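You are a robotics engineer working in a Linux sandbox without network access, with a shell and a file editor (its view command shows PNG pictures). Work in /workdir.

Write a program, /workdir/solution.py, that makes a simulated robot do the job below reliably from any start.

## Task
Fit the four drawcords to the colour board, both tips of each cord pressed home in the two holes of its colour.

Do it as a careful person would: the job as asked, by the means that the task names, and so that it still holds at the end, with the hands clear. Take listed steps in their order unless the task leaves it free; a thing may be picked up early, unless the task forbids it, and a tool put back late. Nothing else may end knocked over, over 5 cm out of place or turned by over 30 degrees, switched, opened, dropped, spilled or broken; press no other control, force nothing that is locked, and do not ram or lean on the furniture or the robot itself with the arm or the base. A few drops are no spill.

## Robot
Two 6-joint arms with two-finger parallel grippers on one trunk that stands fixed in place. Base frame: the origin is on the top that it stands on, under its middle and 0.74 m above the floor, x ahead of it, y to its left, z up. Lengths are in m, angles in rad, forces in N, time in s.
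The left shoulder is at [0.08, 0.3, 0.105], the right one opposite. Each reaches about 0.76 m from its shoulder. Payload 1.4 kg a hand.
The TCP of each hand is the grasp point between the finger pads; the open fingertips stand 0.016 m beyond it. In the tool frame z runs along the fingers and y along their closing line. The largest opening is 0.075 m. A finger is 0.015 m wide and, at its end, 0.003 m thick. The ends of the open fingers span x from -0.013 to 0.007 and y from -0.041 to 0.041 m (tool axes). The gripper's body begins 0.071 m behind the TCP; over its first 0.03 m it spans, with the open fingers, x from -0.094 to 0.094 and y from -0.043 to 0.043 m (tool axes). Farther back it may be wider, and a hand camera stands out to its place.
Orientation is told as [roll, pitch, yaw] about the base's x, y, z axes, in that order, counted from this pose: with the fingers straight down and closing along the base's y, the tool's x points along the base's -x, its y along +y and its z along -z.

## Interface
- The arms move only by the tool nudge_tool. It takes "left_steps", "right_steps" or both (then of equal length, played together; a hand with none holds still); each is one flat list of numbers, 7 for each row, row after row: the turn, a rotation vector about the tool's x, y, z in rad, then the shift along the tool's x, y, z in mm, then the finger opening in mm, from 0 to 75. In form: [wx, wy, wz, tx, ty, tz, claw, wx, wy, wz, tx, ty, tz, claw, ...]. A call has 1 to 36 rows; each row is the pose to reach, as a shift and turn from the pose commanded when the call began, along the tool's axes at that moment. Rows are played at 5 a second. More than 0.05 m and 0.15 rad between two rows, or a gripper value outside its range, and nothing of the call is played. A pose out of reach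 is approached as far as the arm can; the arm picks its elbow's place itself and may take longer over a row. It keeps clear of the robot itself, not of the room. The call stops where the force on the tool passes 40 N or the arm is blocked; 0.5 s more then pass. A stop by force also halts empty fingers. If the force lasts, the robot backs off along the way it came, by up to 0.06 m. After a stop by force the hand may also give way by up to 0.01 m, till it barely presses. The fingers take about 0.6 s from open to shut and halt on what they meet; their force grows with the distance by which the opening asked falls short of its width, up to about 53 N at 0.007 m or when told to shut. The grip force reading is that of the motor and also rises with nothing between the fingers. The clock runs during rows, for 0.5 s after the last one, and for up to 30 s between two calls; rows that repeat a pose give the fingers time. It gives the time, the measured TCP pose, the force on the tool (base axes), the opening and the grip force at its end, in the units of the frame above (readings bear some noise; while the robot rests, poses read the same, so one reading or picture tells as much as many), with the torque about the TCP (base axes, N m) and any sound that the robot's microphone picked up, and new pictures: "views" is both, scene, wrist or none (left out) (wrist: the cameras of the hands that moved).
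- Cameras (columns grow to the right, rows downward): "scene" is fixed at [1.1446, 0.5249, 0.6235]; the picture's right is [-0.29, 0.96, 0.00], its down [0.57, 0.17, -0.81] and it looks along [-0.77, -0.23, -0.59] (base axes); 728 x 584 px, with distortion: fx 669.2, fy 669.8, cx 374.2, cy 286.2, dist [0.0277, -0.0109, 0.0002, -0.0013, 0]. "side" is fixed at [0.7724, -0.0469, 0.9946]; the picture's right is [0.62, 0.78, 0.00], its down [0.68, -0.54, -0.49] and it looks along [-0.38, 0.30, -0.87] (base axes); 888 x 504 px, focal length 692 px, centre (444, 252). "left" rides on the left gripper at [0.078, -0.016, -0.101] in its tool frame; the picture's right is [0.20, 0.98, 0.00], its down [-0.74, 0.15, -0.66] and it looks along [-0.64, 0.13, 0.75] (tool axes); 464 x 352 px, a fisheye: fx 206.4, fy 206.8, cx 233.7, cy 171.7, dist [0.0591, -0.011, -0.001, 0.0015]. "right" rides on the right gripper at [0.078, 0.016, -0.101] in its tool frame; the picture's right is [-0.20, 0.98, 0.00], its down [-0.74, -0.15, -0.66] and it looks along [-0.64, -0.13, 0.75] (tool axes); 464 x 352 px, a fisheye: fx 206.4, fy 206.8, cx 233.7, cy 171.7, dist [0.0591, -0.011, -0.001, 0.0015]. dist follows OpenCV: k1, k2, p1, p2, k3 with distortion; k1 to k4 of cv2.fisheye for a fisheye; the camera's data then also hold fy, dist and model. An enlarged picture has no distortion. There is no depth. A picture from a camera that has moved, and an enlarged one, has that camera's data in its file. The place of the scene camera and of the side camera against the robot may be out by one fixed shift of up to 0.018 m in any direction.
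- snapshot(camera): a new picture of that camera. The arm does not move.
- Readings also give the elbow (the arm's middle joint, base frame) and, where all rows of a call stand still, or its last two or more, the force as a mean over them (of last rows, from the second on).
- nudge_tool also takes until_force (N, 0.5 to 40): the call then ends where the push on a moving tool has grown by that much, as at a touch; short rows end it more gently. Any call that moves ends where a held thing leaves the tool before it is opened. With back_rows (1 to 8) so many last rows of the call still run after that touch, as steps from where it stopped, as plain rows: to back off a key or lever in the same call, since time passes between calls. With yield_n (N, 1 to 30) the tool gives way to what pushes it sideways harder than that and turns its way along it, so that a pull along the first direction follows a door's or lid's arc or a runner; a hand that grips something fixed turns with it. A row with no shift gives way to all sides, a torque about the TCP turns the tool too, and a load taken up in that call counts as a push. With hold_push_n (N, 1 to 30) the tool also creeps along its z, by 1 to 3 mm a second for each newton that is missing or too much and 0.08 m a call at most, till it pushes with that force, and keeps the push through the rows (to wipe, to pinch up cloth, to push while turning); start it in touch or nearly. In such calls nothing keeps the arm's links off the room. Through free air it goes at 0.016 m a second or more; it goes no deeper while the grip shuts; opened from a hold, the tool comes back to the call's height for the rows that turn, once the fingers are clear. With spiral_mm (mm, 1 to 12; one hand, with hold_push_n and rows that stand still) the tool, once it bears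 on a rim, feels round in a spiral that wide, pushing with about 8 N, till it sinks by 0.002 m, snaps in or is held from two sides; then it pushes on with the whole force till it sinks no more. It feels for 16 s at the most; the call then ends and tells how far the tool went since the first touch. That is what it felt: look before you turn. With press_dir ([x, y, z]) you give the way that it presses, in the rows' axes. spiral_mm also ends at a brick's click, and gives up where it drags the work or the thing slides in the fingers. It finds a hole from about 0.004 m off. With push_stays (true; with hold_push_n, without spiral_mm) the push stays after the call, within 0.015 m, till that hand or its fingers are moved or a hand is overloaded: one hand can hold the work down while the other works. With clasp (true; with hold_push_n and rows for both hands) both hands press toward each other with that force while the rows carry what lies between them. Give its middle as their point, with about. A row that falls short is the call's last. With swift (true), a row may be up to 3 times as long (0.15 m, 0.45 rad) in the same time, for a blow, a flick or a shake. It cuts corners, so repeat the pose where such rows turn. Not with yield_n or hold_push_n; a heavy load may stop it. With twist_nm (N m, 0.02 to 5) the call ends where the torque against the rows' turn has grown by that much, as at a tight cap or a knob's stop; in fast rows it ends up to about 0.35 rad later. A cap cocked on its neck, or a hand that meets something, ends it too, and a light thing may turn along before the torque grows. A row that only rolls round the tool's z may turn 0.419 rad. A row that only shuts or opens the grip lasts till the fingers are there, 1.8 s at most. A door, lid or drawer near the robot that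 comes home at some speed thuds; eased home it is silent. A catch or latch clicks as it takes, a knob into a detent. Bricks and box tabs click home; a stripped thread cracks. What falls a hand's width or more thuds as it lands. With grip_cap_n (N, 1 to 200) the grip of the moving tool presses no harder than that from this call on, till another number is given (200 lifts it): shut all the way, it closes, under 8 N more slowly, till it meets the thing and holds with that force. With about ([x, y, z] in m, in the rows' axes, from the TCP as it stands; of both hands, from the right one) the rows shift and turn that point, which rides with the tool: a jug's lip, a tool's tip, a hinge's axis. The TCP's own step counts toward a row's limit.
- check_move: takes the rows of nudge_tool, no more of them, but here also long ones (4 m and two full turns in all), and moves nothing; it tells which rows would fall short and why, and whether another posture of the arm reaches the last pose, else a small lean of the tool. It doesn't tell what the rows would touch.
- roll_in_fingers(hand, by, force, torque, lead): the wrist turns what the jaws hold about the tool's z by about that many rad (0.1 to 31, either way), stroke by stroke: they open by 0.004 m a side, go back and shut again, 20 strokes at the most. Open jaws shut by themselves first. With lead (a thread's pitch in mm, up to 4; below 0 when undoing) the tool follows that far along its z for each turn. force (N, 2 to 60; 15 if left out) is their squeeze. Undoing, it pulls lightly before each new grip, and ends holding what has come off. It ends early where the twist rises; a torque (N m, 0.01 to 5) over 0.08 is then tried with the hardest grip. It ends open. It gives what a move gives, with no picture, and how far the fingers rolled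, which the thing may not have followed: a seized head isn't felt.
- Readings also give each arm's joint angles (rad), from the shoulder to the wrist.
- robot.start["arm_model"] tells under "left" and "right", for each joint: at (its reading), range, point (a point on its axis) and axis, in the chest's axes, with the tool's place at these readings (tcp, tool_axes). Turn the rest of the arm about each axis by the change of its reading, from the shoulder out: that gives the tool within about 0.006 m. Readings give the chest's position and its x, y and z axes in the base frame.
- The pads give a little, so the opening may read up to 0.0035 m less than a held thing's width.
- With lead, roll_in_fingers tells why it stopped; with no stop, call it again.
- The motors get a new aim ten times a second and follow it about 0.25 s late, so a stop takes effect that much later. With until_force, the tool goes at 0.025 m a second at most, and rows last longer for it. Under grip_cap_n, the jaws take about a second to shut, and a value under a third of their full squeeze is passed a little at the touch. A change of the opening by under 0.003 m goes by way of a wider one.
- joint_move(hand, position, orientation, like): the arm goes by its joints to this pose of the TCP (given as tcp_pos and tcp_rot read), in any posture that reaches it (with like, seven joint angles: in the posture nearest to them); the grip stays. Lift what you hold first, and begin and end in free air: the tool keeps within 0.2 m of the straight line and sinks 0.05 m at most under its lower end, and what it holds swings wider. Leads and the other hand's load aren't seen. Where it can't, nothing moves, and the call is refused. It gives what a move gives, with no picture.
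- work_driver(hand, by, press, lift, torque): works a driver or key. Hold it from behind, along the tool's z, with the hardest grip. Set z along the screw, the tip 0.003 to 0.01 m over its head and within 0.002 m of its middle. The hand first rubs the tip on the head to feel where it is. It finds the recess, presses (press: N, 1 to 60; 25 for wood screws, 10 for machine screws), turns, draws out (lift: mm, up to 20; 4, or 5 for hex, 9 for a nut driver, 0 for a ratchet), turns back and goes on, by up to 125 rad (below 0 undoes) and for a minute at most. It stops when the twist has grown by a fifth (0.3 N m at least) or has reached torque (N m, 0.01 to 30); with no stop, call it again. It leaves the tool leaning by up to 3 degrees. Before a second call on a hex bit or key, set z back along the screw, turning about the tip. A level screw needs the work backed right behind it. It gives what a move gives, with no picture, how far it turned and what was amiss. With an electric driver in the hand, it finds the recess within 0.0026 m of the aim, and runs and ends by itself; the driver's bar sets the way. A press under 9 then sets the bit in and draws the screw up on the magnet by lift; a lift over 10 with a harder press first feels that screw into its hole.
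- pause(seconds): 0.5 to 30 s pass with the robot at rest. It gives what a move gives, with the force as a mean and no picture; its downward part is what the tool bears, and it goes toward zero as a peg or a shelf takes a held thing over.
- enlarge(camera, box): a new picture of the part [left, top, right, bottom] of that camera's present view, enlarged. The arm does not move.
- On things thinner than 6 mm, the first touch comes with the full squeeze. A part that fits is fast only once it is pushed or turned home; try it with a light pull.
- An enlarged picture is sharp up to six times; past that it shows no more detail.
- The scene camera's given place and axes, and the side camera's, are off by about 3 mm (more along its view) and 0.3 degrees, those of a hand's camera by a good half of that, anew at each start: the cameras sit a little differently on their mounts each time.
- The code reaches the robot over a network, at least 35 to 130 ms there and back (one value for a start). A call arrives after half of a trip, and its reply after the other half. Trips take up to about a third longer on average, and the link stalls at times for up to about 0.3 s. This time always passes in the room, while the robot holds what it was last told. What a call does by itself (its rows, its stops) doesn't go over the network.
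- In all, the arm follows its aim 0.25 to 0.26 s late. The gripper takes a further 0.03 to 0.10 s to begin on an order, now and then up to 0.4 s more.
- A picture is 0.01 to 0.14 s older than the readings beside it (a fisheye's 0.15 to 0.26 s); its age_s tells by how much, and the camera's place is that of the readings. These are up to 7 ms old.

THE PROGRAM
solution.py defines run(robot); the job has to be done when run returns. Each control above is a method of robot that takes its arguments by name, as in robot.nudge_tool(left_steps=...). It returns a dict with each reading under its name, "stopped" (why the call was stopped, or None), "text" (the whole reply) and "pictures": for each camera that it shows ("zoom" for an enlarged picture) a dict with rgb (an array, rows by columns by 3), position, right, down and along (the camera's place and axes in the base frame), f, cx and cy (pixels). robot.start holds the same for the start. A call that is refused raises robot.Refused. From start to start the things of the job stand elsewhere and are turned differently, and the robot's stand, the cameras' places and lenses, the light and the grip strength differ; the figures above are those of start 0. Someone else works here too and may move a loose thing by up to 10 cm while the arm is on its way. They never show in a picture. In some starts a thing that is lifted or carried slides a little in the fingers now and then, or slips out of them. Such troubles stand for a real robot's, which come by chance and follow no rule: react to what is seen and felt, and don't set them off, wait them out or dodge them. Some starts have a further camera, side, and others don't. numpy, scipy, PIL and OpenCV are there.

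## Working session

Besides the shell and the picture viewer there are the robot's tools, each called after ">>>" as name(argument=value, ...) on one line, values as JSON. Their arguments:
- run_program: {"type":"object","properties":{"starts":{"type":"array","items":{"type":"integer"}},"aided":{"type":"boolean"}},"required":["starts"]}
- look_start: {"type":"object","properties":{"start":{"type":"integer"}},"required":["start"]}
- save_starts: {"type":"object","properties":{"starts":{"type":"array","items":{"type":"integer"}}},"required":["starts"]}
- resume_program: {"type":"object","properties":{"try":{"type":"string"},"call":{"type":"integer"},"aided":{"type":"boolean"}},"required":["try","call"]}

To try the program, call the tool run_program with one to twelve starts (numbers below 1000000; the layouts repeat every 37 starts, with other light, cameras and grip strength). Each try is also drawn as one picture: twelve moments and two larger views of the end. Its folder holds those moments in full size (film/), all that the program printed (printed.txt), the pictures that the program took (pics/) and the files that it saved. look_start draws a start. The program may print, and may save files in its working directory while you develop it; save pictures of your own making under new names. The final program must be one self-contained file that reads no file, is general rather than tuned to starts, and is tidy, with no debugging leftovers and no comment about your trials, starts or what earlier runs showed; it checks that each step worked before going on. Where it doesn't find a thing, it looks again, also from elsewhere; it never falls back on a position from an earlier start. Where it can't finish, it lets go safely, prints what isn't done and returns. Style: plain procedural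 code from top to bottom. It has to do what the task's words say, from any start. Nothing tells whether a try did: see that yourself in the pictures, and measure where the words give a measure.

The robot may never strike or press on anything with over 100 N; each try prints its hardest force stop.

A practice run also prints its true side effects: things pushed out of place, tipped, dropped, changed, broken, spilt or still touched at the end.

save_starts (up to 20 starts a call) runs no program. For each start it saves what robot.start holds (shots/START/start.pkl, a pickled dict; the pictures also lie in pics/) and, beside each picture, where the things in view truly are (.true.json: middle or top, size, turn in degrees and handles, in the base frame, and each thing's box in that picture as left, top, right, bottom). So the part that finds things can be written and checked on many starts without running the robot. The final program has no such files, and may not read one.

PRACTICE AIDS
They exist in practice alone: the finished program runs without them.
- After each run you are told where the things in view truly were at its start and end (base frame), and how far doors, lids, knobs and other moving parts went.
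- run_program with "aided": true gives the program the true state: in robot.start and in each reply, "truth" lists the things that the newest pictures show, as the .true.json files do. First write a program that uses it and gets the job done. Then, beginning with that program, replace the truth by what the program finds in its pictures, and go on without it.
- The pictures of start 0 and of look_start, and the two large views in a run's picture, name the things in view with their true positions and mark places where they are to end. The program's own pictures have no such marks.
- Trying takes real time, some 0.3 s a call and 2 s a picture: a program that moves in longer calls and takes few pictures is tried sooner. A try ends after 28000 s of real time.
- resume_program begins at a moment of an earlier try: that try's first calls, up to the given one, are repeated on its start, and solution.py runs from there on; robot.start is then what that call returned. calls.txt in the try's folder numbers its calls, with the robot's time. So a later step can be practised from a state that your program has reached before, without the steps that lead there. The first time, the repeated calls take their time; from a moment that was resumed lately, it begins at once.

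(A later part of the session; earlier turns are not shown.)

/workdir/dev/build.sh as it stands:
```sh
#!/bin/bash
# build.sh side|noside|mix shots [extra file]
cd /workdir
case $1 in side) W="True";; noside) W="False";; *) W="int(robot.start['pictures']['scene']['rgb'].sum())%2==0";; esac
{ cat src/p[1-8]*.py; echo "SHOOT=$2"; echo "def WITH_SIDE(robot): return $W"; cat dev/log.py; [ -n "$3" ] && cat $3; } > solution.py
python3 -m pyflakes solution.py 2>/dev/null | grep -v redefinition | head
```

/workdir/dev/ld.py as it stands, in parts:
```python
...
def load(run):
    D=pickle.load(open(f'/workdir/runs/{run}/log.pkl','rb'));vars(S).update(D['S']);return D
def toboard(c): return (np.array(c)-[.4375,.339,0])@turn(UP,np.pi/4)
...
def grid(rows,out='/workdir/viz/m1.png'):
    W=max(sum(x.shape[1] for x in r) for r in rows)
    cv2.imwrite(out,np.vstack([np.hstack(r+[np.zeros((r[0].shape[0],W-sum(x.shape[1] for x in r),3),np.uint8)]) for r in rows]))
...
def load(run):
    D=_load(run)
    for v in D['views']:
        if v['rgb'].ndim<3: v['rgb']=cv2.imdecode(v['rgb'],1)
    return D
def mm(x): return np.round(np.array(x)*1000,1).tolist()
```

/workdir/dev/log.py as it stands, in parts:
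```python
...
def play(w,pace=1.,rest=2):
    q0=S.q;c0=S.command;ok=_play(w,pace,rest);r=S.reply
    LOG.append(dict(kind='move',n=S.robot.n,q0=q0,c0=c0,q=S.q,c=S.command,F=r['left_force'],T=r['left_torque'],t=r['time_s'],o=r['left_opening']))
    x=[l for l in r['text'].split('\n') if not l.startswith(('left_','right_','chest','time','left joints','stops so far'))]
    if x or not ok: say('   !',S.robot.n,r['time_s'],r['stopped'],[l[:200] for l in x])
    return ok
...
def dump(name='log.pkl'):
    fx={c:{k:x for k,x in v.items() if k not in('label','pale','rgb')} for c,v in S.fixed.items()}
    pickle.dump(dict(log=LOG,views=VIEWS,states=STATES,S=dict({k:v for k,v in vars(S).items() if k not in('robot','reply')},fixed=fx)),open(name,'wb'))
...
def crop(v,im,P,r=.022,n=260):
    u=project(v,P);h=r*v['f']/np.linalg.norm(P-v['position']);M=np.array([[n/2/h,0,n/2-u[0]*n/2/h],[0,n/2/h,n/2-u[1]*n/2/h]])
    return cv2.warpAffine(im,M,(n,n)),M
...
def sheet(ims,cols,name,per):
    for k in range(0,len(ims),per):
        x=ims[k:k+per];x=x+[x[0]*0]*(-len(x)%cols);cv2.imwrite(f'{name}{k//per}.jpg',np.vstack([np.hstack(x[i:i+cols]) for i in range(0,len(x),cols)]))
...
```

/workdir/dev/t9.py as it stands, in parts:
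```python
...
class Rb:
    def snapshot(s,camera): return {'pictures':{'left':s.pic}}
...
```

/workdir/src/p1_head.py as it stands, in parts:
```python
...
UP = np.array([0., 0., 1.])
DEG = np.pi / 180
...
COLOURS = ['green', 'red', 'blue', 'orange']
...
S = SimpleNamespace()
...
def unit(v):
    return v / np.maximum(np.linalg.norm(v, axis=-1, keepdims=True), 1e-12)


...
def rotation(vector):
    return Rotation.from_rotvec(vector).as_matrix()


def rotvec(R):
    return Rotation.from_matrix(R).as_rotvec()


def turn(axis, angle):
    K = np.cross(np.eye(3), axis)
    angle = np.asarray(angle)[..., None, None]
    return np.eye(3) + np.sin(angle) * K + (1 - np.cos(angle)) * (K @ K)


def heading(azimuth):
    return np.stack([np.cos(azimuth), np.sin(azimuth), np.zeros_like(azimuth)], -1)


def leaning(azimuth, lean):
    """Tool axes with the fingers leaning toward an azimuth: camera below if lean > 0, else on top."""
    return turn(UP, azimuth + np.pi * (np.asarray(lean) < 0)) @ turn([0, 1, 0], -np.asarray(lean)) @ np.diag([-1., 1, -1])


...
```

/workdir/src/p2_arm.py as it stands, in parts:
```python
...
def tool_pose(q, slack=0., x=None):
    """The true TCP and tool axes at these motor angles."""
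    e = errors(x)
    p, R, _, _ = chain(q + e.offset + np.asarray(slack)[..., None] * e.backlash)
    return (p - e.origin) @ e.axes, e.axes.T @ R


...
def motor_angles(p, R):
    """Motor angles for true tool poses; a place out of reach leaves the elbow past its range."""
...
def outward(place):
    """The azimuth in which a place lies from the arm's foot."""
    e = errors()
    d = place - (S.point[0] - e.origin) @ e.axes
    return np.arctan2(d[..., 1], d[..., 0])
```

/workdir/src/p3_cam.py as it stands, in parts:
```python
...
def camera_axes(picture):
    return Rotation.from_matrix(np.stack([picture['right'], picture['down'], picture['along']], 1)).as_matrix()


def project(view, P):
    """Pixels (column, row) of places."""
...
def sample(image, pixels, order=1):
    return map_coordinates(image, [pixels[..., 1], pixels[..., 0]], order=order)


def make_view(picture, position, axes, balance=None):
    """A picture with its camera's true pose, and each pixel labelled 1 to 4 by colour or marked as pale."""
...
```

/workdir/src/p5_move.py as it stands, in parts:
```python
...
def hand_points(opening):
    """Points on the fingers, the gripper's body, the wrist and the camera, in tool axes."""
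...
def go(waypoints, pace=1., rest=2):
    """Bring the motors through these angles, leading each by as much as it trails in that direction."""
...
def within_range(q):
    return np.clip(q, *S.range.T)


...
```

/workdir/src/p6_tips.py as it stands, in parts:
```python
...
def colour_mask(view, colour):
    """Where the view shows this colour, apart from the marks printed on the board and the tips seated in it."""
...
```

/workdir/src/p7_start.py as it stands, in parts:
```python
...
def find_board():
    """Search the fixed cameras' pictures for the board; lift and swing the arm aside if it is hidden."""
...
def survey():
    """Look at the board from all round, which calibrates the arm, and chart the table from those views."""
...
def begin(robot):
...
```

>>> run_program(starts=[0,1], aided=true)

```text
start 0: the program ran to its end; ended at 105 s after 78 calls; force stops 0; side effects: none; picture: runs/018_start0/film.png
truly, at the start (base frame, m): green drawcord middle [0.575, 0.359, 0.003]; green cord tip middle [0.593, 0.276, 0.006], turned 60.0 degrees; green cord tip middle [0.614, 0.313, 0.006], turned 60.0 degrees; red drawcord middle [0.31, 0.123, 0.003]; red cord tip middle [0.349, 0.049, 0.006], turned 43.0 degrees; red cord tip middle [0.38, 0.077, 0.006], turned 43.0 degrees; blue drawcord middle [0.674, 0.5, 0.003]; blue cord tip middle [0.695, 0.419, 0.006], turned 29.0 degrees; blue cord tip middle [0.732, 0.44, 0.006], turned 29.0 degrees; orange drawcord middle [0.426, 0.201, 0.003]; orange cord tip middle [0.49, 0.183, 0.006], turned 60.0 degrees; orange cord tip middle [0.511, 0.219, 0.006], turned 60.0 degrees; mailer right front ear middle [0.107, -0.21, 0.002], turned to -0.0 degrees (shut 90.0, open 0.0); label middle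 [0.168, 0.023, 0.075], turned 45.0 degrees; label feeder middle [0.141, 0.05, 0.038], turned 45.0 degrees; mailer right inner wall middle [0.098, -0.1, 0.002], turned to 0.0 degrees (shut 90.0, open 0.0)
truly, at the end (base frame, m): green drawcord middle [0.575, 0.359, 0.003]; green cord tip middle [0.593, 0.276, 0.006], turned 60.0 degrees; green cord tip middle [0.614, 0.313, 0.006], turned 60.0 degrees; red drawcord middle [0.31, 0.123, 0.003]; red cord tip middle [0.349, 0.049, 0.006], turned 43.0 degrees; red cord tip middle [0.38, 0.077, 0.006], turned 43.0 degrees; blue drawcord middle [0.674, 0.5, 0.003]; blue cord tip middle [0.695, 0.419, 0.006], turned 29.0 degrees; blue cord tip middle [0.732, 0.44, 0.006], turned 29.0 degrees; orange drawcord middle [0.426, 0.201, 0.003]; orange cord tip middle [0.49, 0.183, 0.006], turned 60.0 degrees; orange cord tip middle [0.511, 0.219, 0.006], turned 60.0 degrees; mailer right front ear middle [0.107, -0.21, 0.002], turned to -0.0 degrees (shut 90.0, open 0.0); label middle [0.168, 0.023, 0.075], turned 45.0 degrees; label feeder middle [0.141, 0.05, 0.038], turned 45.0 degrees; mailer right inner wall middle [0.098, -0.1, 0.002], turned to 0.0 degrees (shut 90.0, open 0.0)
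truly, parts that move: mailer right front ear turns from 90 (shut) to 0 (open) degrees: -0 at the start, -0 to -0 on the way, -0 at the end; mailer right inner wall turns from 90 (shut) to 0 (open) degrees: 0 at the start, 0 to 0 on the way, 0 at the end; mailer right wall top turns from 90 (shut) to 0 (open) degrees: 0 at the start, 0 to 0 on the way, 0 at the end; mailer front wall turns from 90 (shut) to 0 (open) degrees: 0 at the start, 0 to 0 on the way, 0 at the end
, 12.7, 6.4]
back [-0.087 -0.161  1.569  1.384  1.585 -0.073] [4.0, -7.3, 6.2, 11.7, -10.8, -11.5] 47.5
   (None, [-2, 1, -6, 2, 1, -1], [4, -7, 6, 12, -11, -12], None)
   (None, [-2, 1, -6, 2, 1, -1], [4, -7, 6, 12, -11, -12], None)
   (None, [-2, 1, -5, 2, 1, -2], [4, -7, 6, 12, -11, -12], None)
   (None, [-2, 1, -5, 2, 1, -1], [4, -7, 6, 12, -11, -12], None)
   (None, [-2, 1, -5, 2, 1, -1], [4, -7, 6, 12, -11, -12], None)
   (None, [-1, 1, -5, 2, 2, -1], [4, -7, 6, 12, -11, -12], None)
   (None, [-1, 0, -3, 1, 2, -1], [4, -7, 6, 12, -11, -12], None)
far [-0.326  1.232  0.45   0.766  1.937  0.236] [-4.3, -18.0, -26.3, -0.3, 8.2, 4.3]
back [-0.093 -0.157  1.599  1.363  1.576 -0.086] [9.8, -9.9, -24.9, 33.3, -2.2, 0.0] 64.2
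   (None, [4, -1, 227, -25, 1, 4], [10, -10, -25, 33, -2, 0], None)
   (None, [3, 0, 196, 3, 0, 2], [10, -10, -25, 33, -2, 0], None)
   (None, [1, 2, 165, 15, -2, 1], [10, -10, -25, 33, -2, 0], None)
   (None, [2, 0, 139, 13, -1, 0], [10, -10, -25, 33, -2, 0], None)
   (None, [2, -2, 107, 13, 0, 1], [10, -10, -25, 33, -2, 0], None)
   (None, [2, -1, -4, 1, 1, -1], [10, -10, -16, 19, -2, 0], None)
   (None, [2, -2, -3, 0, 2, -1], [10, -10, -16, 19, -2, 0], None)
far [-0.328  1.236  0.429  0.778  1.932  0.229] [-2.2, -29.8, -6.5, -12.7, 12.7, 10.3]
back [-0.089 -0.155  1.557  1.388  1.581 -0.077] [6.9, -11.5, 9.7, 11.8, -5.5, -7.2] 83.6
   (None, [1, 0, -6, 1, 4, 0], [7, -11, 10, 12, -5, -7], None)
   (None, [1, -1, -5, 0, 3, 0], [7, -11, 10, 12, -5, -7], None)
   (None, [1, 0, -5, 0, 3, 0], [7, -11, 10, 12, -5, -7], None)
   (None, [2, 0, -6, 1, 4, 0], [7, -11, 10, 12, -5, -7], None)
   (None, [1, -1, -5, 0, 4, 0], [7, -11, 10, 12, -5, -7], None)
   (None, [0, -1, -4, 0, 4, 0], [5, -11, 10, 12, -5, -7], None)
   (None, [-1, -1, -4, 0, 2, -1], [5, -11, 10, 12, -5, -7], None)
far [-0.016  0.747  1.258  0.407  1.941  0.241] [4.4, 12.3, -10.0, -23.9, 10.4, 5.8]
back [-0.086 -0.162  1.562  1.388  1.583 -0.073] [-5.7, -4.6, 6.6, 11.3, -6.9, -11.6] 99.0
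   (None, [-1, -1, -3, -2, 4, 0], [-6, -5, 7, 11, -7, -12], None)
   (None, [-1, -1, -4, -1, 4, -1], [-6, -5, 7, 11, -7, -12], None)
   (None, [-1, -1, -4, -2, 4, -1], [-6, -5, 7, 11, -7, -12], None)
   (None, [-1, -1, -4, -1, 4, -1], [-6, -5, 7, 11, -7, -12], None)
   (None, [-1, -1, -4, -2, 4, -1], [-6, -5, 7, 11, -7, -12], None)
   (None, [-1, 0, -4, -1, 4, -1], [-6, -5, 7, 11, -7, -12], None)
   (None, [-1, 1, -5, 0, 4, -1], [-6, -5, 7, 11, -7, -12], None)
calls 78 pictures 44 cpu 9 side []

start 1: the program ran to its end; ended at 108 s after 79 calls; force stops 0; side effects: none; picture: runs/018_start1/film.png
truly, at the start (base frame, m): green drawcord middle [0.618, 0.343, 0.003]; green cord tip middle [0.667, 0.273, 0.006], turned 48.0 degrees; green cord tip middle [0.691, 0.308, 0.006], turned 48.0 degrees; red drawcord middle [0.241, 0.139, 0.003]; red cord tip middle [0.302, 0.083, 0.006], turned 62.0 degrees; red cord tip middle [0.322, 0.12, 0.006], turned 62.0 degrees; blue drawcord middle [0.608, 0.443, 0.003]; blue cord tip middle [0.683, 0.405, 0.006], turned 78.0 degrees; blue cord tip middle [0.692, 0.446, 0.006], turned 78.0 degrees; orange drawcord middle [0.463, 0.211, 0.003]; orange cord tip middle [0.5, 0.182, 0.006], turned 20.0 degrees; orange cord tip middle [0.539, 0.197, 0.006], turned 21.0 degrees; mailer right front ear middle [0.107, -0.21, 0.002], turned to -0.0 degrees (shut 90.0, open 0.0); label middle [0.168, 0.023, 0.075], turned 45.0 degrees; label feeder middle [0.141, 0.05, 0.038], turned 45.0 degrees; mailer right inner wall middle [0.098, -0.1, 0.002], turned to 0.0 degrees (shut 90.0, open 0.0)
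truly, at the end (base frame, m): green drawcord middle [0.618, 0.343, 0.003]; green cord tip middle [0.667, 0.273, 0.006], turned 48.0 degrees; green cord tip middle [0.691, 0.308, 0.006], turned 48.0 degrees; red drawcord middle [0.241, 0.139, 0.003]; red cord tip middle [0.302, 0.083, 0.006], turned 62.0 degrees; red cord tip middle [0.322, 0.12, 0.006], turned 62.0 degrees; blue drawcord middle [0.608, 0.443, 0.003]; blue cord tip middle [0.683, 0.405, 0.006], turned 78.0 degrees; blue cord tip middle [0.692, 0.446, 0.006], turned 78.0 degrees; orange drawcord middle [0.463, 0.211, 0.003]; orange cord tip middle [0.5, 0.182, 0.006], turned 20.0 degrees; orange cord tip middle [0.539, 0.197, 0.006], turned 21.0 degrees; mailer right front ear middle [0.107, -0.21, 0.002], turned to -0.0 degrees (shut 90.0, open 0.0); label middle [0.168, 0.023, 0.075], turned 45.0 degrees; label feeder middle [0.141, 0.05, 0.038], turned 45.0 degrees; mailer right inner wall middle [0.098, -0.1, 0.002], turned to 0.0 degrees (shut 90.0, open 0.0)
truly, parts that move: mailer right front ear turns from 90 (shut) to 0 (open) degrees: -0 at the start, -0 to -0 on the way, -0 at the end; mailer right inner wall turns from 90 (shut) to 0 (open) degrees: 0 at the start, 0 to 0 on the way, 0 at the end; mailer right wall top turns from 90 (shut) to 0 (open) degrees: 0 at the start, 0 to 0 on the way, 0 at the end; mailer front wall turns from 90 (shut) to 0 (open) degrees: 0 at the start, 0 to 0 on the way, 0 at the end
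1  0.375  1.923  0.281] [-5.2, 17.0, -13.9, -0.3, 6.1, 4.7]
back [-0.106 -0.234  1.607  1.326  1.562 -0.037] [7.2, -5.1, 5.8, 12.2, -7.1, -3.2] 49.0
   (None, [0, 2, -6, 5, 1, 0], [7, -5, 6, 12, -7, -3], None)
   (None, [0, 1, -6, 5, 1, 0], [7, -5, 6, 12, -7, -3], None)
   (None, [0, 1, -6, 4, 1, 0], [7, -5, 6, 12, -7, -3], None)
   (None, [1, 1, -5, 4, 2, 0], [7, -5, 6, 12, -7, -3], None)
   (None, [0, 1, -6, 5, 1, 0], [7, -5, 6, 12, -7, -3], None)
   (None, [1, 1, -5, 5, 2, 1], [7, -5, 6, 12, -7, -3], None)
   (None, [1, 0, -4, 4, 2, 0], [7, -5, 6, 12, -7, -3], None)
far [-0.351  0.988  0.831  0.506  1.916  0.276] [-1.5, 23.8, -29.7, -1.1, 9.6, 6.0]
back [-0.099 -0.232  1.604  1.328  1.569 -0.026] [1.1, -5.4, 8.5, 10.3, -13.4, -12.8] 65.9
   (None, [-1, -1, -2, 1, 3, 1], [1, -5, 9, 10, -13, -13], None)
   (None, [-2, -1, -2, 1, 3, 1], [1, -5, 9, 10, -13, -13], None)
   (None, [0, 0, -2, 1, 4, 2], [1, -5, 9, 10, -13, -13], None)
   (None, [-1, 0, -3, 2, 4, 2], [1, -5, 9, 10, -13, -13], None)
   (None, [-1, 0, -2, 1, 3, 1], [1, -5, 9, 10, -13, -13], None)
   (None, [-1, 1, -7, 4, 3, 2], [1, -5, 7, 10, -13, -13], None)
   (None, [0, 1, -7, 4, 4, 2], [1, -5, 7, 10, -13, -13], None)
far [-0.351  0.997  0.819  0.506  1.915  0.278] [-1.0, 17.7, -19.7, -0.1, 11.1, 3.6]
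back [-0.101 -0.225  1.606  1.326  1.571 -0.026] [2.2, -11.2, 6.9, 11.9, -16.4, -14.2] 85.2
   (None, [0, -4, -3, 2, 2, 0], [2, -11, 7, 12, -16, -14], None)
   (None, [1, -3, -4, 3, 2, 1], [2, -11, 7, 12, -16, -14], None)
   (None, [1, -3, -3, 2, 2, 1], [2, -11, 7, 12, -16, -14], None)
   (None, [2, -3, -3, 2, 4, 3], [2, -11, 7, 12, -16, -14], None)
   (None, [2, -3, -3, 2, 4, 2], [2, -11, 7, 12, -16, -14], None)
   (None, [0, 0, -5, 2, 2, 0], [2, -9, 7, 10, -16, -14], None)
   (None, [1, 1, -5, 2, 2, 1], [2, -9, 7, 10, -16, -14], None)
far [-0.03   0.67   1.398  0.267  1.923  0.286] [2.7, 15.0, -10.1, -15.0, 9.1, 3.2]
back [-0.101 -0.222  1.6    1.33   1.566 -0.031] [-4.7, -14.8, 12.9, 8.0, -12.9, -10.6] 101.1
   (None, [1, 2, -6, 4, 3, 1], [-5, -15, 13, 8, -13, -11], None)
   (None, [1, 2, -7, 4, 3, 1], [-5, -15, 13, 8, -13, -11], None)
   (None, [0, 2, -7, 4, 3, 1], [-5, -15, 13, 8, -13, -11], None)
   (None, [1, 2, -7, 4, 3, 1], [-5, -15, 13, 8, -13, -11], None)
   (None, [1, 2, -7, 4, 3, 1], [-5, -15, 13, 8, -13, -11], None)
   (None, [0, 2, -7, 3, 2, 0], [-5, -14, 11, 8, -13, -11], None)
   (None, [-1, -1, -4, 2, 2, 0], [-5, -14, 11, 8, -13, -11], None)
calls 79 pictures 45 cpu 8 no side []
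```

```bash
cd /workdir; cat > dev/e11.py <<'E'
def dev(tag):
    cam='side' if 'side' in S.fixed else 'scene'
    pic=S.robot.snapshot(camera=cam)['pictures'][cam];v=dict(S.fixed[cam],rgb=pic['rgb'])
    g=cv2.GaussianBlur(pic['rgb'].max(2).astype(np.float32),(0,0),1);dark=(g<95).astype(np.float32)
    hp=hand_points(S.opening)[:48];tip=np.array([[0,s*.0135,.024] for s in(-1,1)]+[[.016,s*.015,z] for s in(-1,1) for z in(0,-.02)]+[[0,0,.01]])
    ds=np.arange(-.1,.4,.005);sc=[]
    for d in ds:
        p,R=tool_pose(S.q+np.eye(6)[2]*d,S.slack);sc.append(sample(dark,project(v,p+(hp*[.9,1,1])@R.T)).mean()-.6*sample(dark,project(v,p+tip@R.T)).mean())
    d=ds[np.argmax(sc)]
    p,R=tool_pose(S.q,S.slack);c,M=crop(v,pic['rgb'],p,.12,240)
    for P in hp: cv2.circle(c,tuple(np.rint(M@np.r_[project(v,p+R@P),1]).astype(int)),1,(255,0,255),-1)
    cv2.putText(c,f"{tag} {d:.3f}",(3,15),0,.5,(255,0,0),1);IM.append(c[:,:,::-1].copy())
    print(tag,S.reply['time_s'],f'{d:.3f} {max(sc):.2f}',S.q[1:4],np.round((S.command-S.q)[1:4]*1000),S.reply['left_force'])
IM=[]
def _run(robot):
    begin(robot);find_board();survey()
    del S.fixed['side']
    out=outward(np.zeros(3));home=within_range(motor_angles(turn(UP,out)@[-.13,0,.23],leaning(out,25*DEG)))
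    for k,(pace,e) in enumerate(((1,.45),(1,.25),(.5,.25),(1,.6))):
        far=np.array([-.3,.85+(.45-e)*.45,e,1.1,1.6,0.])
        go([far],pace,3);dev(f'far{k}');play([],rest=5);dev('held');play([],rest=10);dev('held')
        go([(far+home)/2],pace,0);dev('half');go([far],pace,3);dev('far');go([home],pace,1);dev('home');play([],rest=3);dev('home');play([],rest=3);dev('home')
    sheet(IM,8,'dev',32)
E
dev/build.sh side 0 dev/e11.py
```

```text
(no output)
```

>>> run_program(starts=[0], aided=true)

```text
start 0: the program ran to its end; ended at 115 s after 90 calls; force stops 0; side effects: none; picture: runs/019_start0/film.png
truly, at the start (base frame, m): green drawcord middle [0.575, 0.359, 0.003]; green cord tip middle [0.593, 0.276, 0.006], turned 60.0 degrees; green cord tip middle [0.614, 0.313, 0.006], turned 60.0 degrees; red drawcord middle [0.31, 0.123, 0.003]; red cord tip middle [0.349, 0.049, 0.006], turned 43.0 degrees; red cord tip middle [0.38, 0.077, 0.006], turned 43.0 degrees; blue drawcord middle [0.674, 0.5, 0.003]; blue cord tip middle [0.695, 0.419, 0.006], turned 29.0 degrees; blue cord tip middle [0.732, 0.44, 0.006], turned 29.0 degrees; orange drawcord middle [0.426, 0.201, 0.003]; orange cord tip middle [0.49, 0.183, 0.006], turned 60.0 degrees; orange cord tip middle [0.511, 0.219, 0.006], turned 60.0 degrees; mailer right front ear middle [0.107, -0.21, 0.002], turned to -0.0 degrees (shut 90.0, open 0.0); label middle [0.168, 0.023, 0.075], turned 45.0 degrees; label feeder middle [0.141, 0.05, 0.038], turned 45.0 degrees; mailer right inner wall middle [0.098, -0.1, 0.002], turned to 0.0 degrees (shut 90.0, open 0.0)
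truly, at the end (base frame, m): green drawcord middle [0.575, 0.359, 0.003]; green cord tip middle [0.593, 0.276, 0.006], turned 60.0 degrees; green cord tip middle [0.614, 0.313, 0.006], turned 60.0 degrees; red drawcord middle [0.31, 0.123, 0.003]; red cord tip middle [0.349, 0.049, 0.006], turned 43.0 degrees; red cord tip middle [0.38, 0.077, 0.006], turned 43.0 degrees; blue drawcord middle [0.674, 0.5, 0.003]; blue cord tip middle [0.695, 0.419, 0.006], turned 29.0 degrees; blue cord tip middle [0.732, 0.44, 0.006], turned 29.0 degrees; orange drawcord middle [0.426, 0.201, 0.003]; orange cord tip middle [0.49, 0.183, 0.006], turned 60.0 degrees; orange cord tip middle [0.511, 0.219, 0.006], turned 60.0 degrees; mailer right front ear middle [0.107, -0.21, 0.002], turned to -0.0 degrees (shut 90.0, open 0.0); label middle [0.168, 0.023, 0.075], turned 45.0 degrees; label feeder middle [0.141, 0.05, 0.038], turned 45.0 degrees; mailer right inner wall middle [0.098, -0.1, 0.002], turned to 0.0 degrees (shut 90.0, open 0.0)
truly, parts that move: mailer right front ear turns from 90 (shut) to 0 (open) degrees: -0 at the start, -0 to -0 on the way, -0 at the end; mailer right inner wall turns from 90 (shut) to 0 (open) degrees: 0 at the start, 0 to 0 on the way, 0 at the end; mailer right wall top turns from 90 (shut) to 0 (open) degrees: 0 at the start, 0 to 0 on the way, 0 at the end; mailer front wall turns from 90 (shut) to 0 (open) degrees: 0 at the start, 0 to 0 on the way, 0 at the end
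51 [0.85  0.482 1.098] [ 11. -45.  11.] [7.2, 2.3, 4.3]
held 42.9 -0.025 0.41 [0.848 0.489 1.096] [ 13. -52.  13.] [7.4, 1.2, 3.3]
held 45.6 0.010 0.41 [0.848 0.49  1.096] [ 13. -53.  13.] [6.6, 1.8, 3.8]
half 47.5 0.040 0.38 [0.347 1.033 1.215] [-11. -18.  38.] [2.6, 0.7, 0.0]
far 49.9 -0.090 0.55 [0.874 0.45  1.101] [-13. -15. -11.] [9.0, 2.4, 2.8]
home 52.9 -0.030 0.45 [-0.157  1.6    1.379] [ -8. -28.  17.] [0.9, -0.5, -2.7]
home 54.2 -0.040 0.45 [-0.157  1.592  1.381] [ -8. -20.  15.] [-1.7, -0.3, -4.2]
home 55.6 -0.040 0.45 [-0.157  1.592  1.381] [ -8. -20.  15.] [-0.7, -0.3, -2.8]
far1 59.2 -0.100 0.12 [0.923 0.346 1.065] [  22. -111.   25.] [6.1, 1.5, 1.0]
held 61.0 -0.060 0.41 [0.909 0.344 1.047] [  36. -109.   43.] [5.5, 1.3, 1.3]
held 63.8 -0.025 0.39 [0.915 0.342 1.049] [  30. -107.   41.] [3.8, 0.5, 0.9]
half 65.6 0.090 0.45 [0.37  0.935 1.215] [ 11. -20.  38.] [-3.9, -0.5, -3.5]
far 67.9 -0.100 0.39 [0.925 0.354 1.063] [  24. -120.   35.] [5.9, 1.9, 0.7]
home 71.1 -0.015 0.46 [-0.157  1.604  1.363] [ -8. -32.  33.] [-0.9, 1.0, -3.7]
home 72.5 0.015 0.43 [-0.157  1.602  1.374] [ -8. -30.  22.] [-0.7, 0.0, -2.8]
home 73.8 -0.015 0.41 [-0.157  1.593  1.374] [ -8. -21.  22.] [-1.6, -0.2, -2.7]
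far2 79.3 -0.100 0.30 [0.918 0.291 1.091] [ 35. -58.  14.] [1.8, 0.3, 0.4]
held 81.0 -0.015 0.36 [0.918 0.298 1.091] [ 35. -65.  14.] [2.5, -0.1, 0.7]
held 83.8 -0.075 0.39 [0.918 0.298 1.089] [ 35. -65.  16.] [2.7, -0.2, 0.6]
half 86.5 -0.055 0.43 [0.382 0.932 1.225] [ -1. -17.  28.] [-1.0, 0.9, -2.5]
far 89.9 -0.080 0.23 [0.911 0.319 1.08 ] [ 45. -87.  27.] [2.4, 0.2, 2.9]
home 95.0 -0.085 0.34 [-0.157  1.592  1.388] [ -8. -20.   8.] [-0.9, -0.7, -2.3]
home 96.4 -0.075 0.42 [-0.157  1.592  1.388] [ -8. -20.   8.] [-0.6, -0.7, -3.6]
home 97.7 -0.015 0.40 [-0.157  1.592  1.388] [ -8. -20.   8.] [-1.9, -0.4, -2.8]
far3 100.9 -0.015 0.46 [0.789 0.583 1.121] [ 11.  -1. -10.] [4.4, 2.3, 3.7]
held 102.6 -0.040 0.43 [0.789 0.592 1.121] [ 11. -10. -10.] [3.9, 0.9, 2.8]
held 105.3 -0.040 0.43 [0.789 0.592 1.121] [ 11. -10. -10.] [2.7, 0.9, 3.2]
half 107.1 0.000 0.45 [0.312 1.105 1.23 ] [ -9. -15.  23.] [2.1, 1.1, -0.5]
far 109.4 -0.005 0.47 [0.791 0.588 1.11 ] [ 8. -2. -4.] [5.1, 0.7, 2.3]
home 112.2 -0.005 0.44 [-0.159  1.599  1.381] [ -6. -27.  15.] [0.4, -0.3, -2.2]
home 113.5 0.005 0.42 [-0.159  1.599  1.381] [ -6. -27.  15.] [-0.2, -0.1, -4.6]
home 114.8 0.005 0.42 [-0.159  1.597  1.381] [ -6. -25.  15.] [-1.2, 0.6, -3.7]
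calls 90 pictures 48 cpu 8 no side []
```

View /workdir/runs/019_start0/dev0.jpg

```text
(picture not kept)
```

```bash
cd /workdir; cat > dev/trace_cords.py <<'E'
exec(open('/workdir/dev/ld.py').read())
import json
from scipy.interpolate import splprep,splev
shapes={};ims=[]
for s,c in ((0,1),(0,3),(0,0),(25,0),(23,3),(3,0),(31,3),(9,3),(29,0),(1,3),(26,2),(34,1)):
    st=pickle.load(open(f'shots/{s}/start.pkl','rb'));pic=st['pictures']['scene']
    v=make_view(pic,toboard(pic['position']),turn(UP,np.pi/4).T@camera_axes(pic))
    T=json.load(open(f'shots/{s}/pics/000_scene.true.json'));T=T['things'] if isinstance(T,dict) and 'things' in T else T
    if isinstance(T,dict): T=[x for k in T for x in (T[k] if isinstance(T[k],list) else [])]
    tips=[t for t in T if isinstance(t,dict) and t.get('name')==COLOURS[c]+' cord tip']
    own=cv2.GaussianBlur((v['label']==c+1).astype(np.float32),(0,0),1.2)
    a=heading(np.array((tips[0]['yaw']-135)*DEG));A,B=[toboard(t['centre']) for t in tips]
    # register the picture on the two true tips
    best=max(((sum(sample(own,project(v,P+np.array([dx,dy,0])+a*np.linspace(-.012,.004,5)[:,None]+np.cross(UP,a)*w)).sum() for P in(A,B) for w in(-.004,0,.004)),dx,dy) for dx in np.arange(-.03,.03,.001) for dy in np.arange(-.03,.03,.001)))
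    off=np.array([best[1],best[2],0])
    beams=[(0,[A-a*.016,A-a*.02])]
    for i in range(90):
        new=[]
        for sc,P in beams:
            d=unit((P[-1]-P[-2])*[1,1,0]);th=np.arange(-30,31,6)*DEG;Q=(P[-1]+.004*turn(UP,th)@d)*[1,1,0]+UP*.003
            val=sample(own,project(v,Q+off))
            new+=[(sc+x-1.2*t*t,P+[q]) for x,t,q in zip(val,th,Q)]
        new.sort(key=lambda b:-b[0]);beams=new[:150]
        done=[b for b in beams if i>45 and np.linalg.norm((b[1][-1]-(B-a*.021))[:2])<.004]
        if done: break
    P=np.array((done or beams)[0][1]+[B-a*.016]);P[:,2]=0
    tck,_=splprep(P[:,:2].T,s=len(P)*.0005**2);Q=np.array(splev(np.linspace(0,1,200),tck)).T
    L=np.linalg.norm(np.diff(Q,axis=0),axis=1).sum();print(s,COLOURS[c],bool(done),round(L*1000))
    if done: shapes[f'{s}{COLOURS[c][0]}']=dict(line=Q,A=A,B=B,a=a)
    im=pic['rgb'].copy();cr,M=crop(v,im,np.r_[Q.mean(0),0]+off,.08,300)
    for u in project(v,np.c_[Q,Q[:,0]*0+.003][::4]+off): cv2.circle(cr,tuple(np.rint(M@np.r_[u,1]).astype(int)),1,(255,0,255),-1)
    ims.append(cr[:,:,::-1])
pickle.dump(shapes,open('dev/shapes.pkl','wb'));grid([ims[:6],ims[6:]])
E
python3 dev/trace_cords.py
```

```text
0 red True 265
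0 orange True 263
0 green True 273
25 green True 276
23 orange True 280
3 green True 268
31 orange True 273
9 orange True 265
29 green True 273
1 orange True 269
26 blue True 268
34 red False 858
```

View /workdir/viz/m1.png

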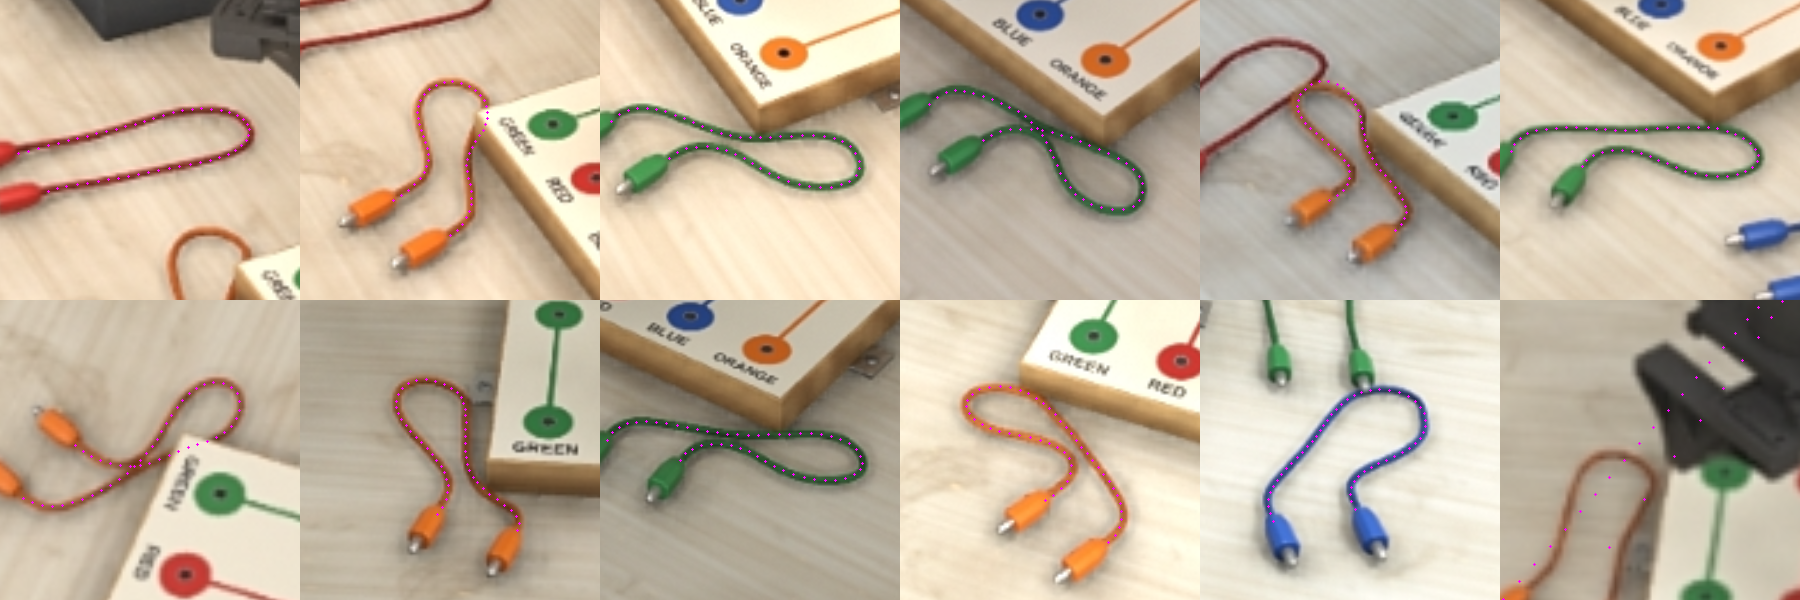

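```bash
cd /workdir; cat > dev/rod.py <<'E'
"""My own small cord model (ball joints with a rest shape) for trying landings offline."""
exec(open('/workdir/dev/ld.py').read())
import mujoco
SH=pickle.load(open('/workdir/dev/shapes.pkl','rb'))
def local(name,which,N=22):
    """Rest shape in the held plug's frame: z = away from the pin, y toward the other plug."""
    s=SH[name];Q=np.c_[s['line'],np.zeros(200)];A,B=s['A']*[1,1,0],s['B']*[1,1,0]
    if which: Q=Q[::-1];A,B=B,A
    d=np.r_[0,np.cumsum(np.linalg.norm(np.diff(Q,axis=0),axis=1))];Q=np.stack([np.interp(np.linspace(0,d[-1],N+1),d,Q[:,i]) for i in range(3)],1)
    z=-s['a'];y=unit(np.cross(z,np.cross(B-A,z)));R=np.stack([np.cross(y,z),y,z],1)
    return (Q-A)@R,(B-A)@R
def model(name,which,EI=6e-5,rho=.012,mp=.004,GJ=.8,fl=0,mu=.6,damp=.03):
    Q,B=local(name,which);l=np.linalg.norm(Q[1]-Q[0]);k=EI/l;f=lambda v:' '.join(f'{x:.6f}' for x in v)
    def plug(c): return f'<geom type="cylinder" size=".006" fromto="{f(c+UP*.012)} {f(c-UP*.007)}" mass="{mp*.7}"/><geom type="capsule" size=".002" fromto="{f(c)} {f(c-UP*.014)}" mass="{mp*.3}"/>'
    x=''
    for i in range(len(Q)-1):
        x+=f'<body name="s{i}" pos="{f(Q[i]-(Q[i-1] if i else 0))}"><joint type="ball" stiffness="{k*(2 if i==0 else 1)}" damping="{k*damp}" frictionloss="{fl}" armature="1e-7"/><geom type="capsule" size=".002" fromto="0 0 0 {f(Q[i+1]-Q[i])}" mass="{rho*l}"/>'
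    x+=f'<body name="B" pos="{f(B-Q[-2])}">{plug(np.zeros(3))}</body>'+'</body>'*(len(Q)-1)
    m=mujoco.MjModel.from_xml_string(f'''<mujoco><option timestep=".001" integrator="implicitfast" cone="elliptic" impratio="10"/><default><geom friction="{mu}" solref=".004 1"/></default><worldbody>
    <geom type="plane" size="1 1 1"/><geom type="box" size=".104 .079 .011" pos="0 0 .011"/><body name="hand" mocap="true" pos="0 0 .3">{plug(np.zeros(3))}{x}</body></worldbody></mujoco>''')
    return m,mujoco.MjData(m)
def move(m,d,p,R=np.eye(3),T=1.,rest=.5):
    p0=d.mocap_pos[0].copy();R0=Rotation.from_quat(d.mocap_quat[0],scalar_first=True).as_matrix();w=rotvec(R@R0.T);n=int(T/.002)
    for t in np.r_[np.linspace(0,1,n),np.ones(int(rest/.002))]:
        d.mocap_pos[0]=p0+(p-p0)*t
        if w.any(): d.mocap_quat[0]=Rotation.from_matrix(rotation(w*t)@R0).as_quat(scalar_first=True)
        mujoco.mj_step(m,d,2)
def line(m,d): return np.r_[d.mocap_pos-UP*.016,d.xpos[2:].copy(),[d.xpos[-1]-d.xmat[-1].reshape(3,3)[:,2]*.016]]
def tipB(m,d): return d.xpos[-1].copy(),-d.xmat[-1].reshape(3,3)[:,2]
E
cat > /tmp/a.py <<'E'
exec(open('/workdir/dev/rod.py').read())
D=load('017_start0')
V=[v for v in D['views'] if v['tag']=='hanging' and v['camera']!='left']
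rows=[]
for name,which,n,col in (('0r',None,306,1),('0o',None,47,3)):
    vs=[v for v in V if v['n']==n];s=SH[name]
    held={'0r':[-226,-145],'0o':[-75,-148]}[name];which=int(np.linalg.norm(s['B'][:2]*1000-held)<np.linalg.norm(s['A'][:2]*1000-held))
    p,R=tool_pose(vs[0]['q']);c=p+R@[-.002,0,.016];ax=R@[-np.sin(.68),0,np.cos(.68)]
    y=R[:,1]*np.sign(R[1,1])*(1 if name=='0r' else -1);z=-ax;y=unit(y-z*(y@z));M=np.stack([np.cross(y,z),y,z],1)
    row=[]
    for EI,mp in((3e-5,.004),(6e-5,.004),(1.2e-4,.004),(6e-5,.002),(2e-4,.004)):
        m,d=model(name,which,EI=EI,mp=mp);d.mocap_pos[0]=c;t=time.time();move(m,d,c,M,.3,2.5)
        b,a=tipB(m,d);print(name,EI,mp,mm(b),round(np.arccos(-a[2])/DEG),round(time.time()-t,1))
        v=vs[0];im,A=crop(v,v['rgb'],c-UP*.03+[0,.02,0],.12,360)
        for u in project(v,line(m,d)): cv2.circle(im,tuple(np.rint(A@np.r_[u,1]).astype(int)),2,(255,0,255),-1)
        row.append(im[:,:,::-1])
    rows.append(row)
grid(rows)
E
python3 /tmp/a.py
```

```text
0r 3e-05 0.004 [-43.0, 3.6, 34.4] 42 0.7
0r 6e-05 0.004 [-41.3, 22.1, 37.7] 11 0.8
0r 0.00012 0.004 [-56.9, 43.7, 81.1] 5 0.4
0r 6e-05 0.002 [-53.6, 20.6, 47.8] 10 0.4
0r 0.0002 0.004 [-42.9, 20.0, 139.2] 14 0.4
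0o 3e-05 0.004 [78.6, -0.7, 30.6] 62 1.0
0o 6e-05 0.004 [83.9, 54.9, 31.7] 57 0.7
0o 0.00012 0.004 [110.9, 21.2, 82.7] 26 0.3
0o 6e-05 0.002 [82.8, 42.3, 34.6] 41 0.6
0o 0.0002 0.004 [98.7, -51.1, 174.2] 17 0.9
```

View /workdir/viz/m1.png

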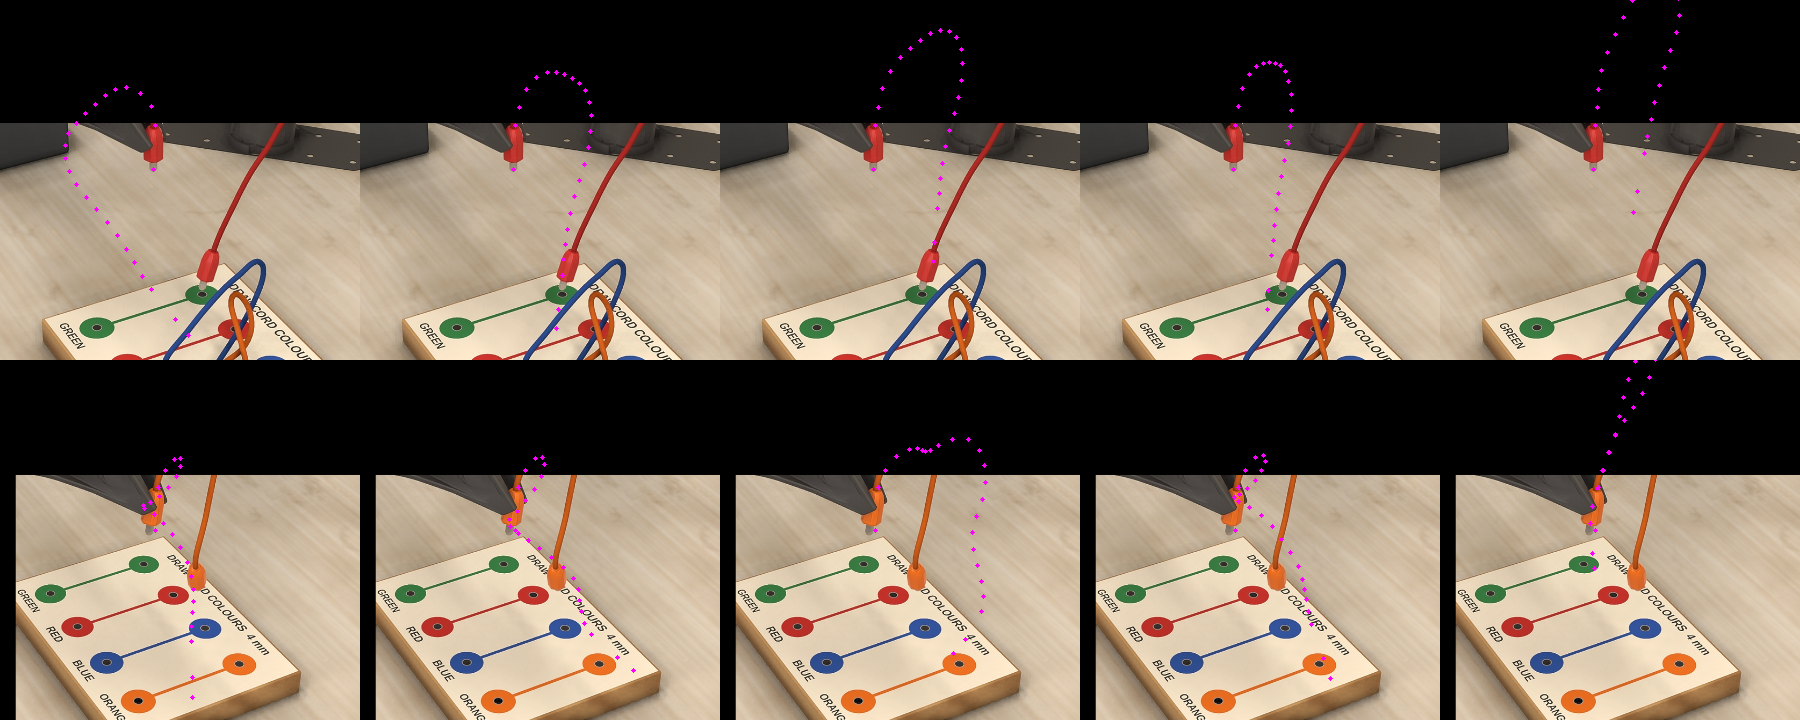

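```bash
cd /workdir; cat > /tmp/a.py <<'E'
exec(open('/workdir/dev/rod.py').read().replace("k*(2 if i==0 else 1)","k*(K0 if i==0 else 1)"))
import json
from PIL import Image
from scipy.optimize import minimize
D=load('017_start0')
fs=sorted(glob.glob('runs/017_start0/pics/*.png'),key=lambda f:int(os.path.basename(f).split('_')[0]))[4:]
calls=[l.split() for l in open('runs/017_start0/calls.txt')]
F=dict(zip([int(c[0]) for c in calls if c[3] in('snapshot','enlarge')],fs))
def view(n,cam):
    f=F[n];pic=json.load(open(f[:-3]+'json'));pic['rgb']=np.array(Image.open(f))[...,:3];v=S.fixed[cam]
    return make_view(pic,v['position'],v['axes']@camera_axes(v).T@camera_axes(pic),v['balance'])
cases=[]
for name,n,col,held,sg,tip in (('0r',307,1,[-226,-145],1,[-35,25,76]),):
    vs=[view(n,'scene'),view(n+1,'side')];s=SH[name];q=[l for l in D['log'] if l['n']<n][-1]['q']
    which=int(np.linalg.norm(s['B'][:2]*1000-held)<np.linalg.norm(s['A'][:2]*1000-held))
    p,R=tool_pose(q);c=p+R@[-.002,0,.016];ax=R@[-np.sin(.68),0,np.cos(.68)]
    y=R[:,1]*np.sign(R[1,1])*sg;z=-ax;y=unit(y-z*(y@z));M=np.stack([np.cross(y,z),y,z],1)
    dist=[cv2.distanceTransform((colour_mask(v,col)==0).astype(np.uint8),cv2.DIST_L2,5)*np.linalg.norm(c-v['position'])/v['f'] for v in vs]
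    cases.append((name,which,c,M,vs,dist,np.array(tip)/1000))
def sim(x,case):
    global K0
    name,which,c,M,vs,dist,tip=case;K0=np.exp(x[2])
    m,d=model(name,which,EI=1.2e-4,rho=.012*np.exp(x[0]),mp=.004*np.exp(x[1]),damp=.15);d.mocap_pos[0]=c
    d.mocap_quat[0]=Rotation.from_matrix(M).as_quat(scalar_first=True);mujoco.mj_step(m,d,4000);return m,d
def cost(x):
    e=0
    for case in cases:
        m,d=sim(x,case);L=line(m,d);e+=sample(case[5][0],project(case[4][0],L)).mean()+.3*abs(tipB(m,d)[0][2]-case[6][2])
    return e*1000
r=minimize(cost,[.5,-.5,-.5],method='Nelder-Mead',options=dict(maxfev=110,initial_simplex=np.array([[.5,-.5,-.5],[1.2,-1,-.5],[0,0,-.5],[.5,-.5,.5]])))
print(r.fun,.012*np.exp(r.x[0]),.004*np.exp(r.x[1]),np.exp(r.x[2]))
row=[]
for case in cases:
    m,d=sim(r.x,case);b,a=tipB(m,d);print(mm(b),np.arccos(-a[2])/DEG)
    for v in case[4]:
        im,A=crop(v,v['rgb'],case[2]-UP*.04+[0,.02,0],.13,600)
        for u in project(v,line(m,d)): cv2.circle(im,tuple(np.rint(A@np.r_[u,1]).astype(int)),2,(255,0,255),-1)
        row.append(im[:,:,::-1])
grid([row])
E
python3 /tmp/a.py
```

```text
8.292604470217094 0.005952301611937299 0.002691515105102727 0.32437138342284255
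[-49.9, 35.5, 74.4] 16.958288673602574
```

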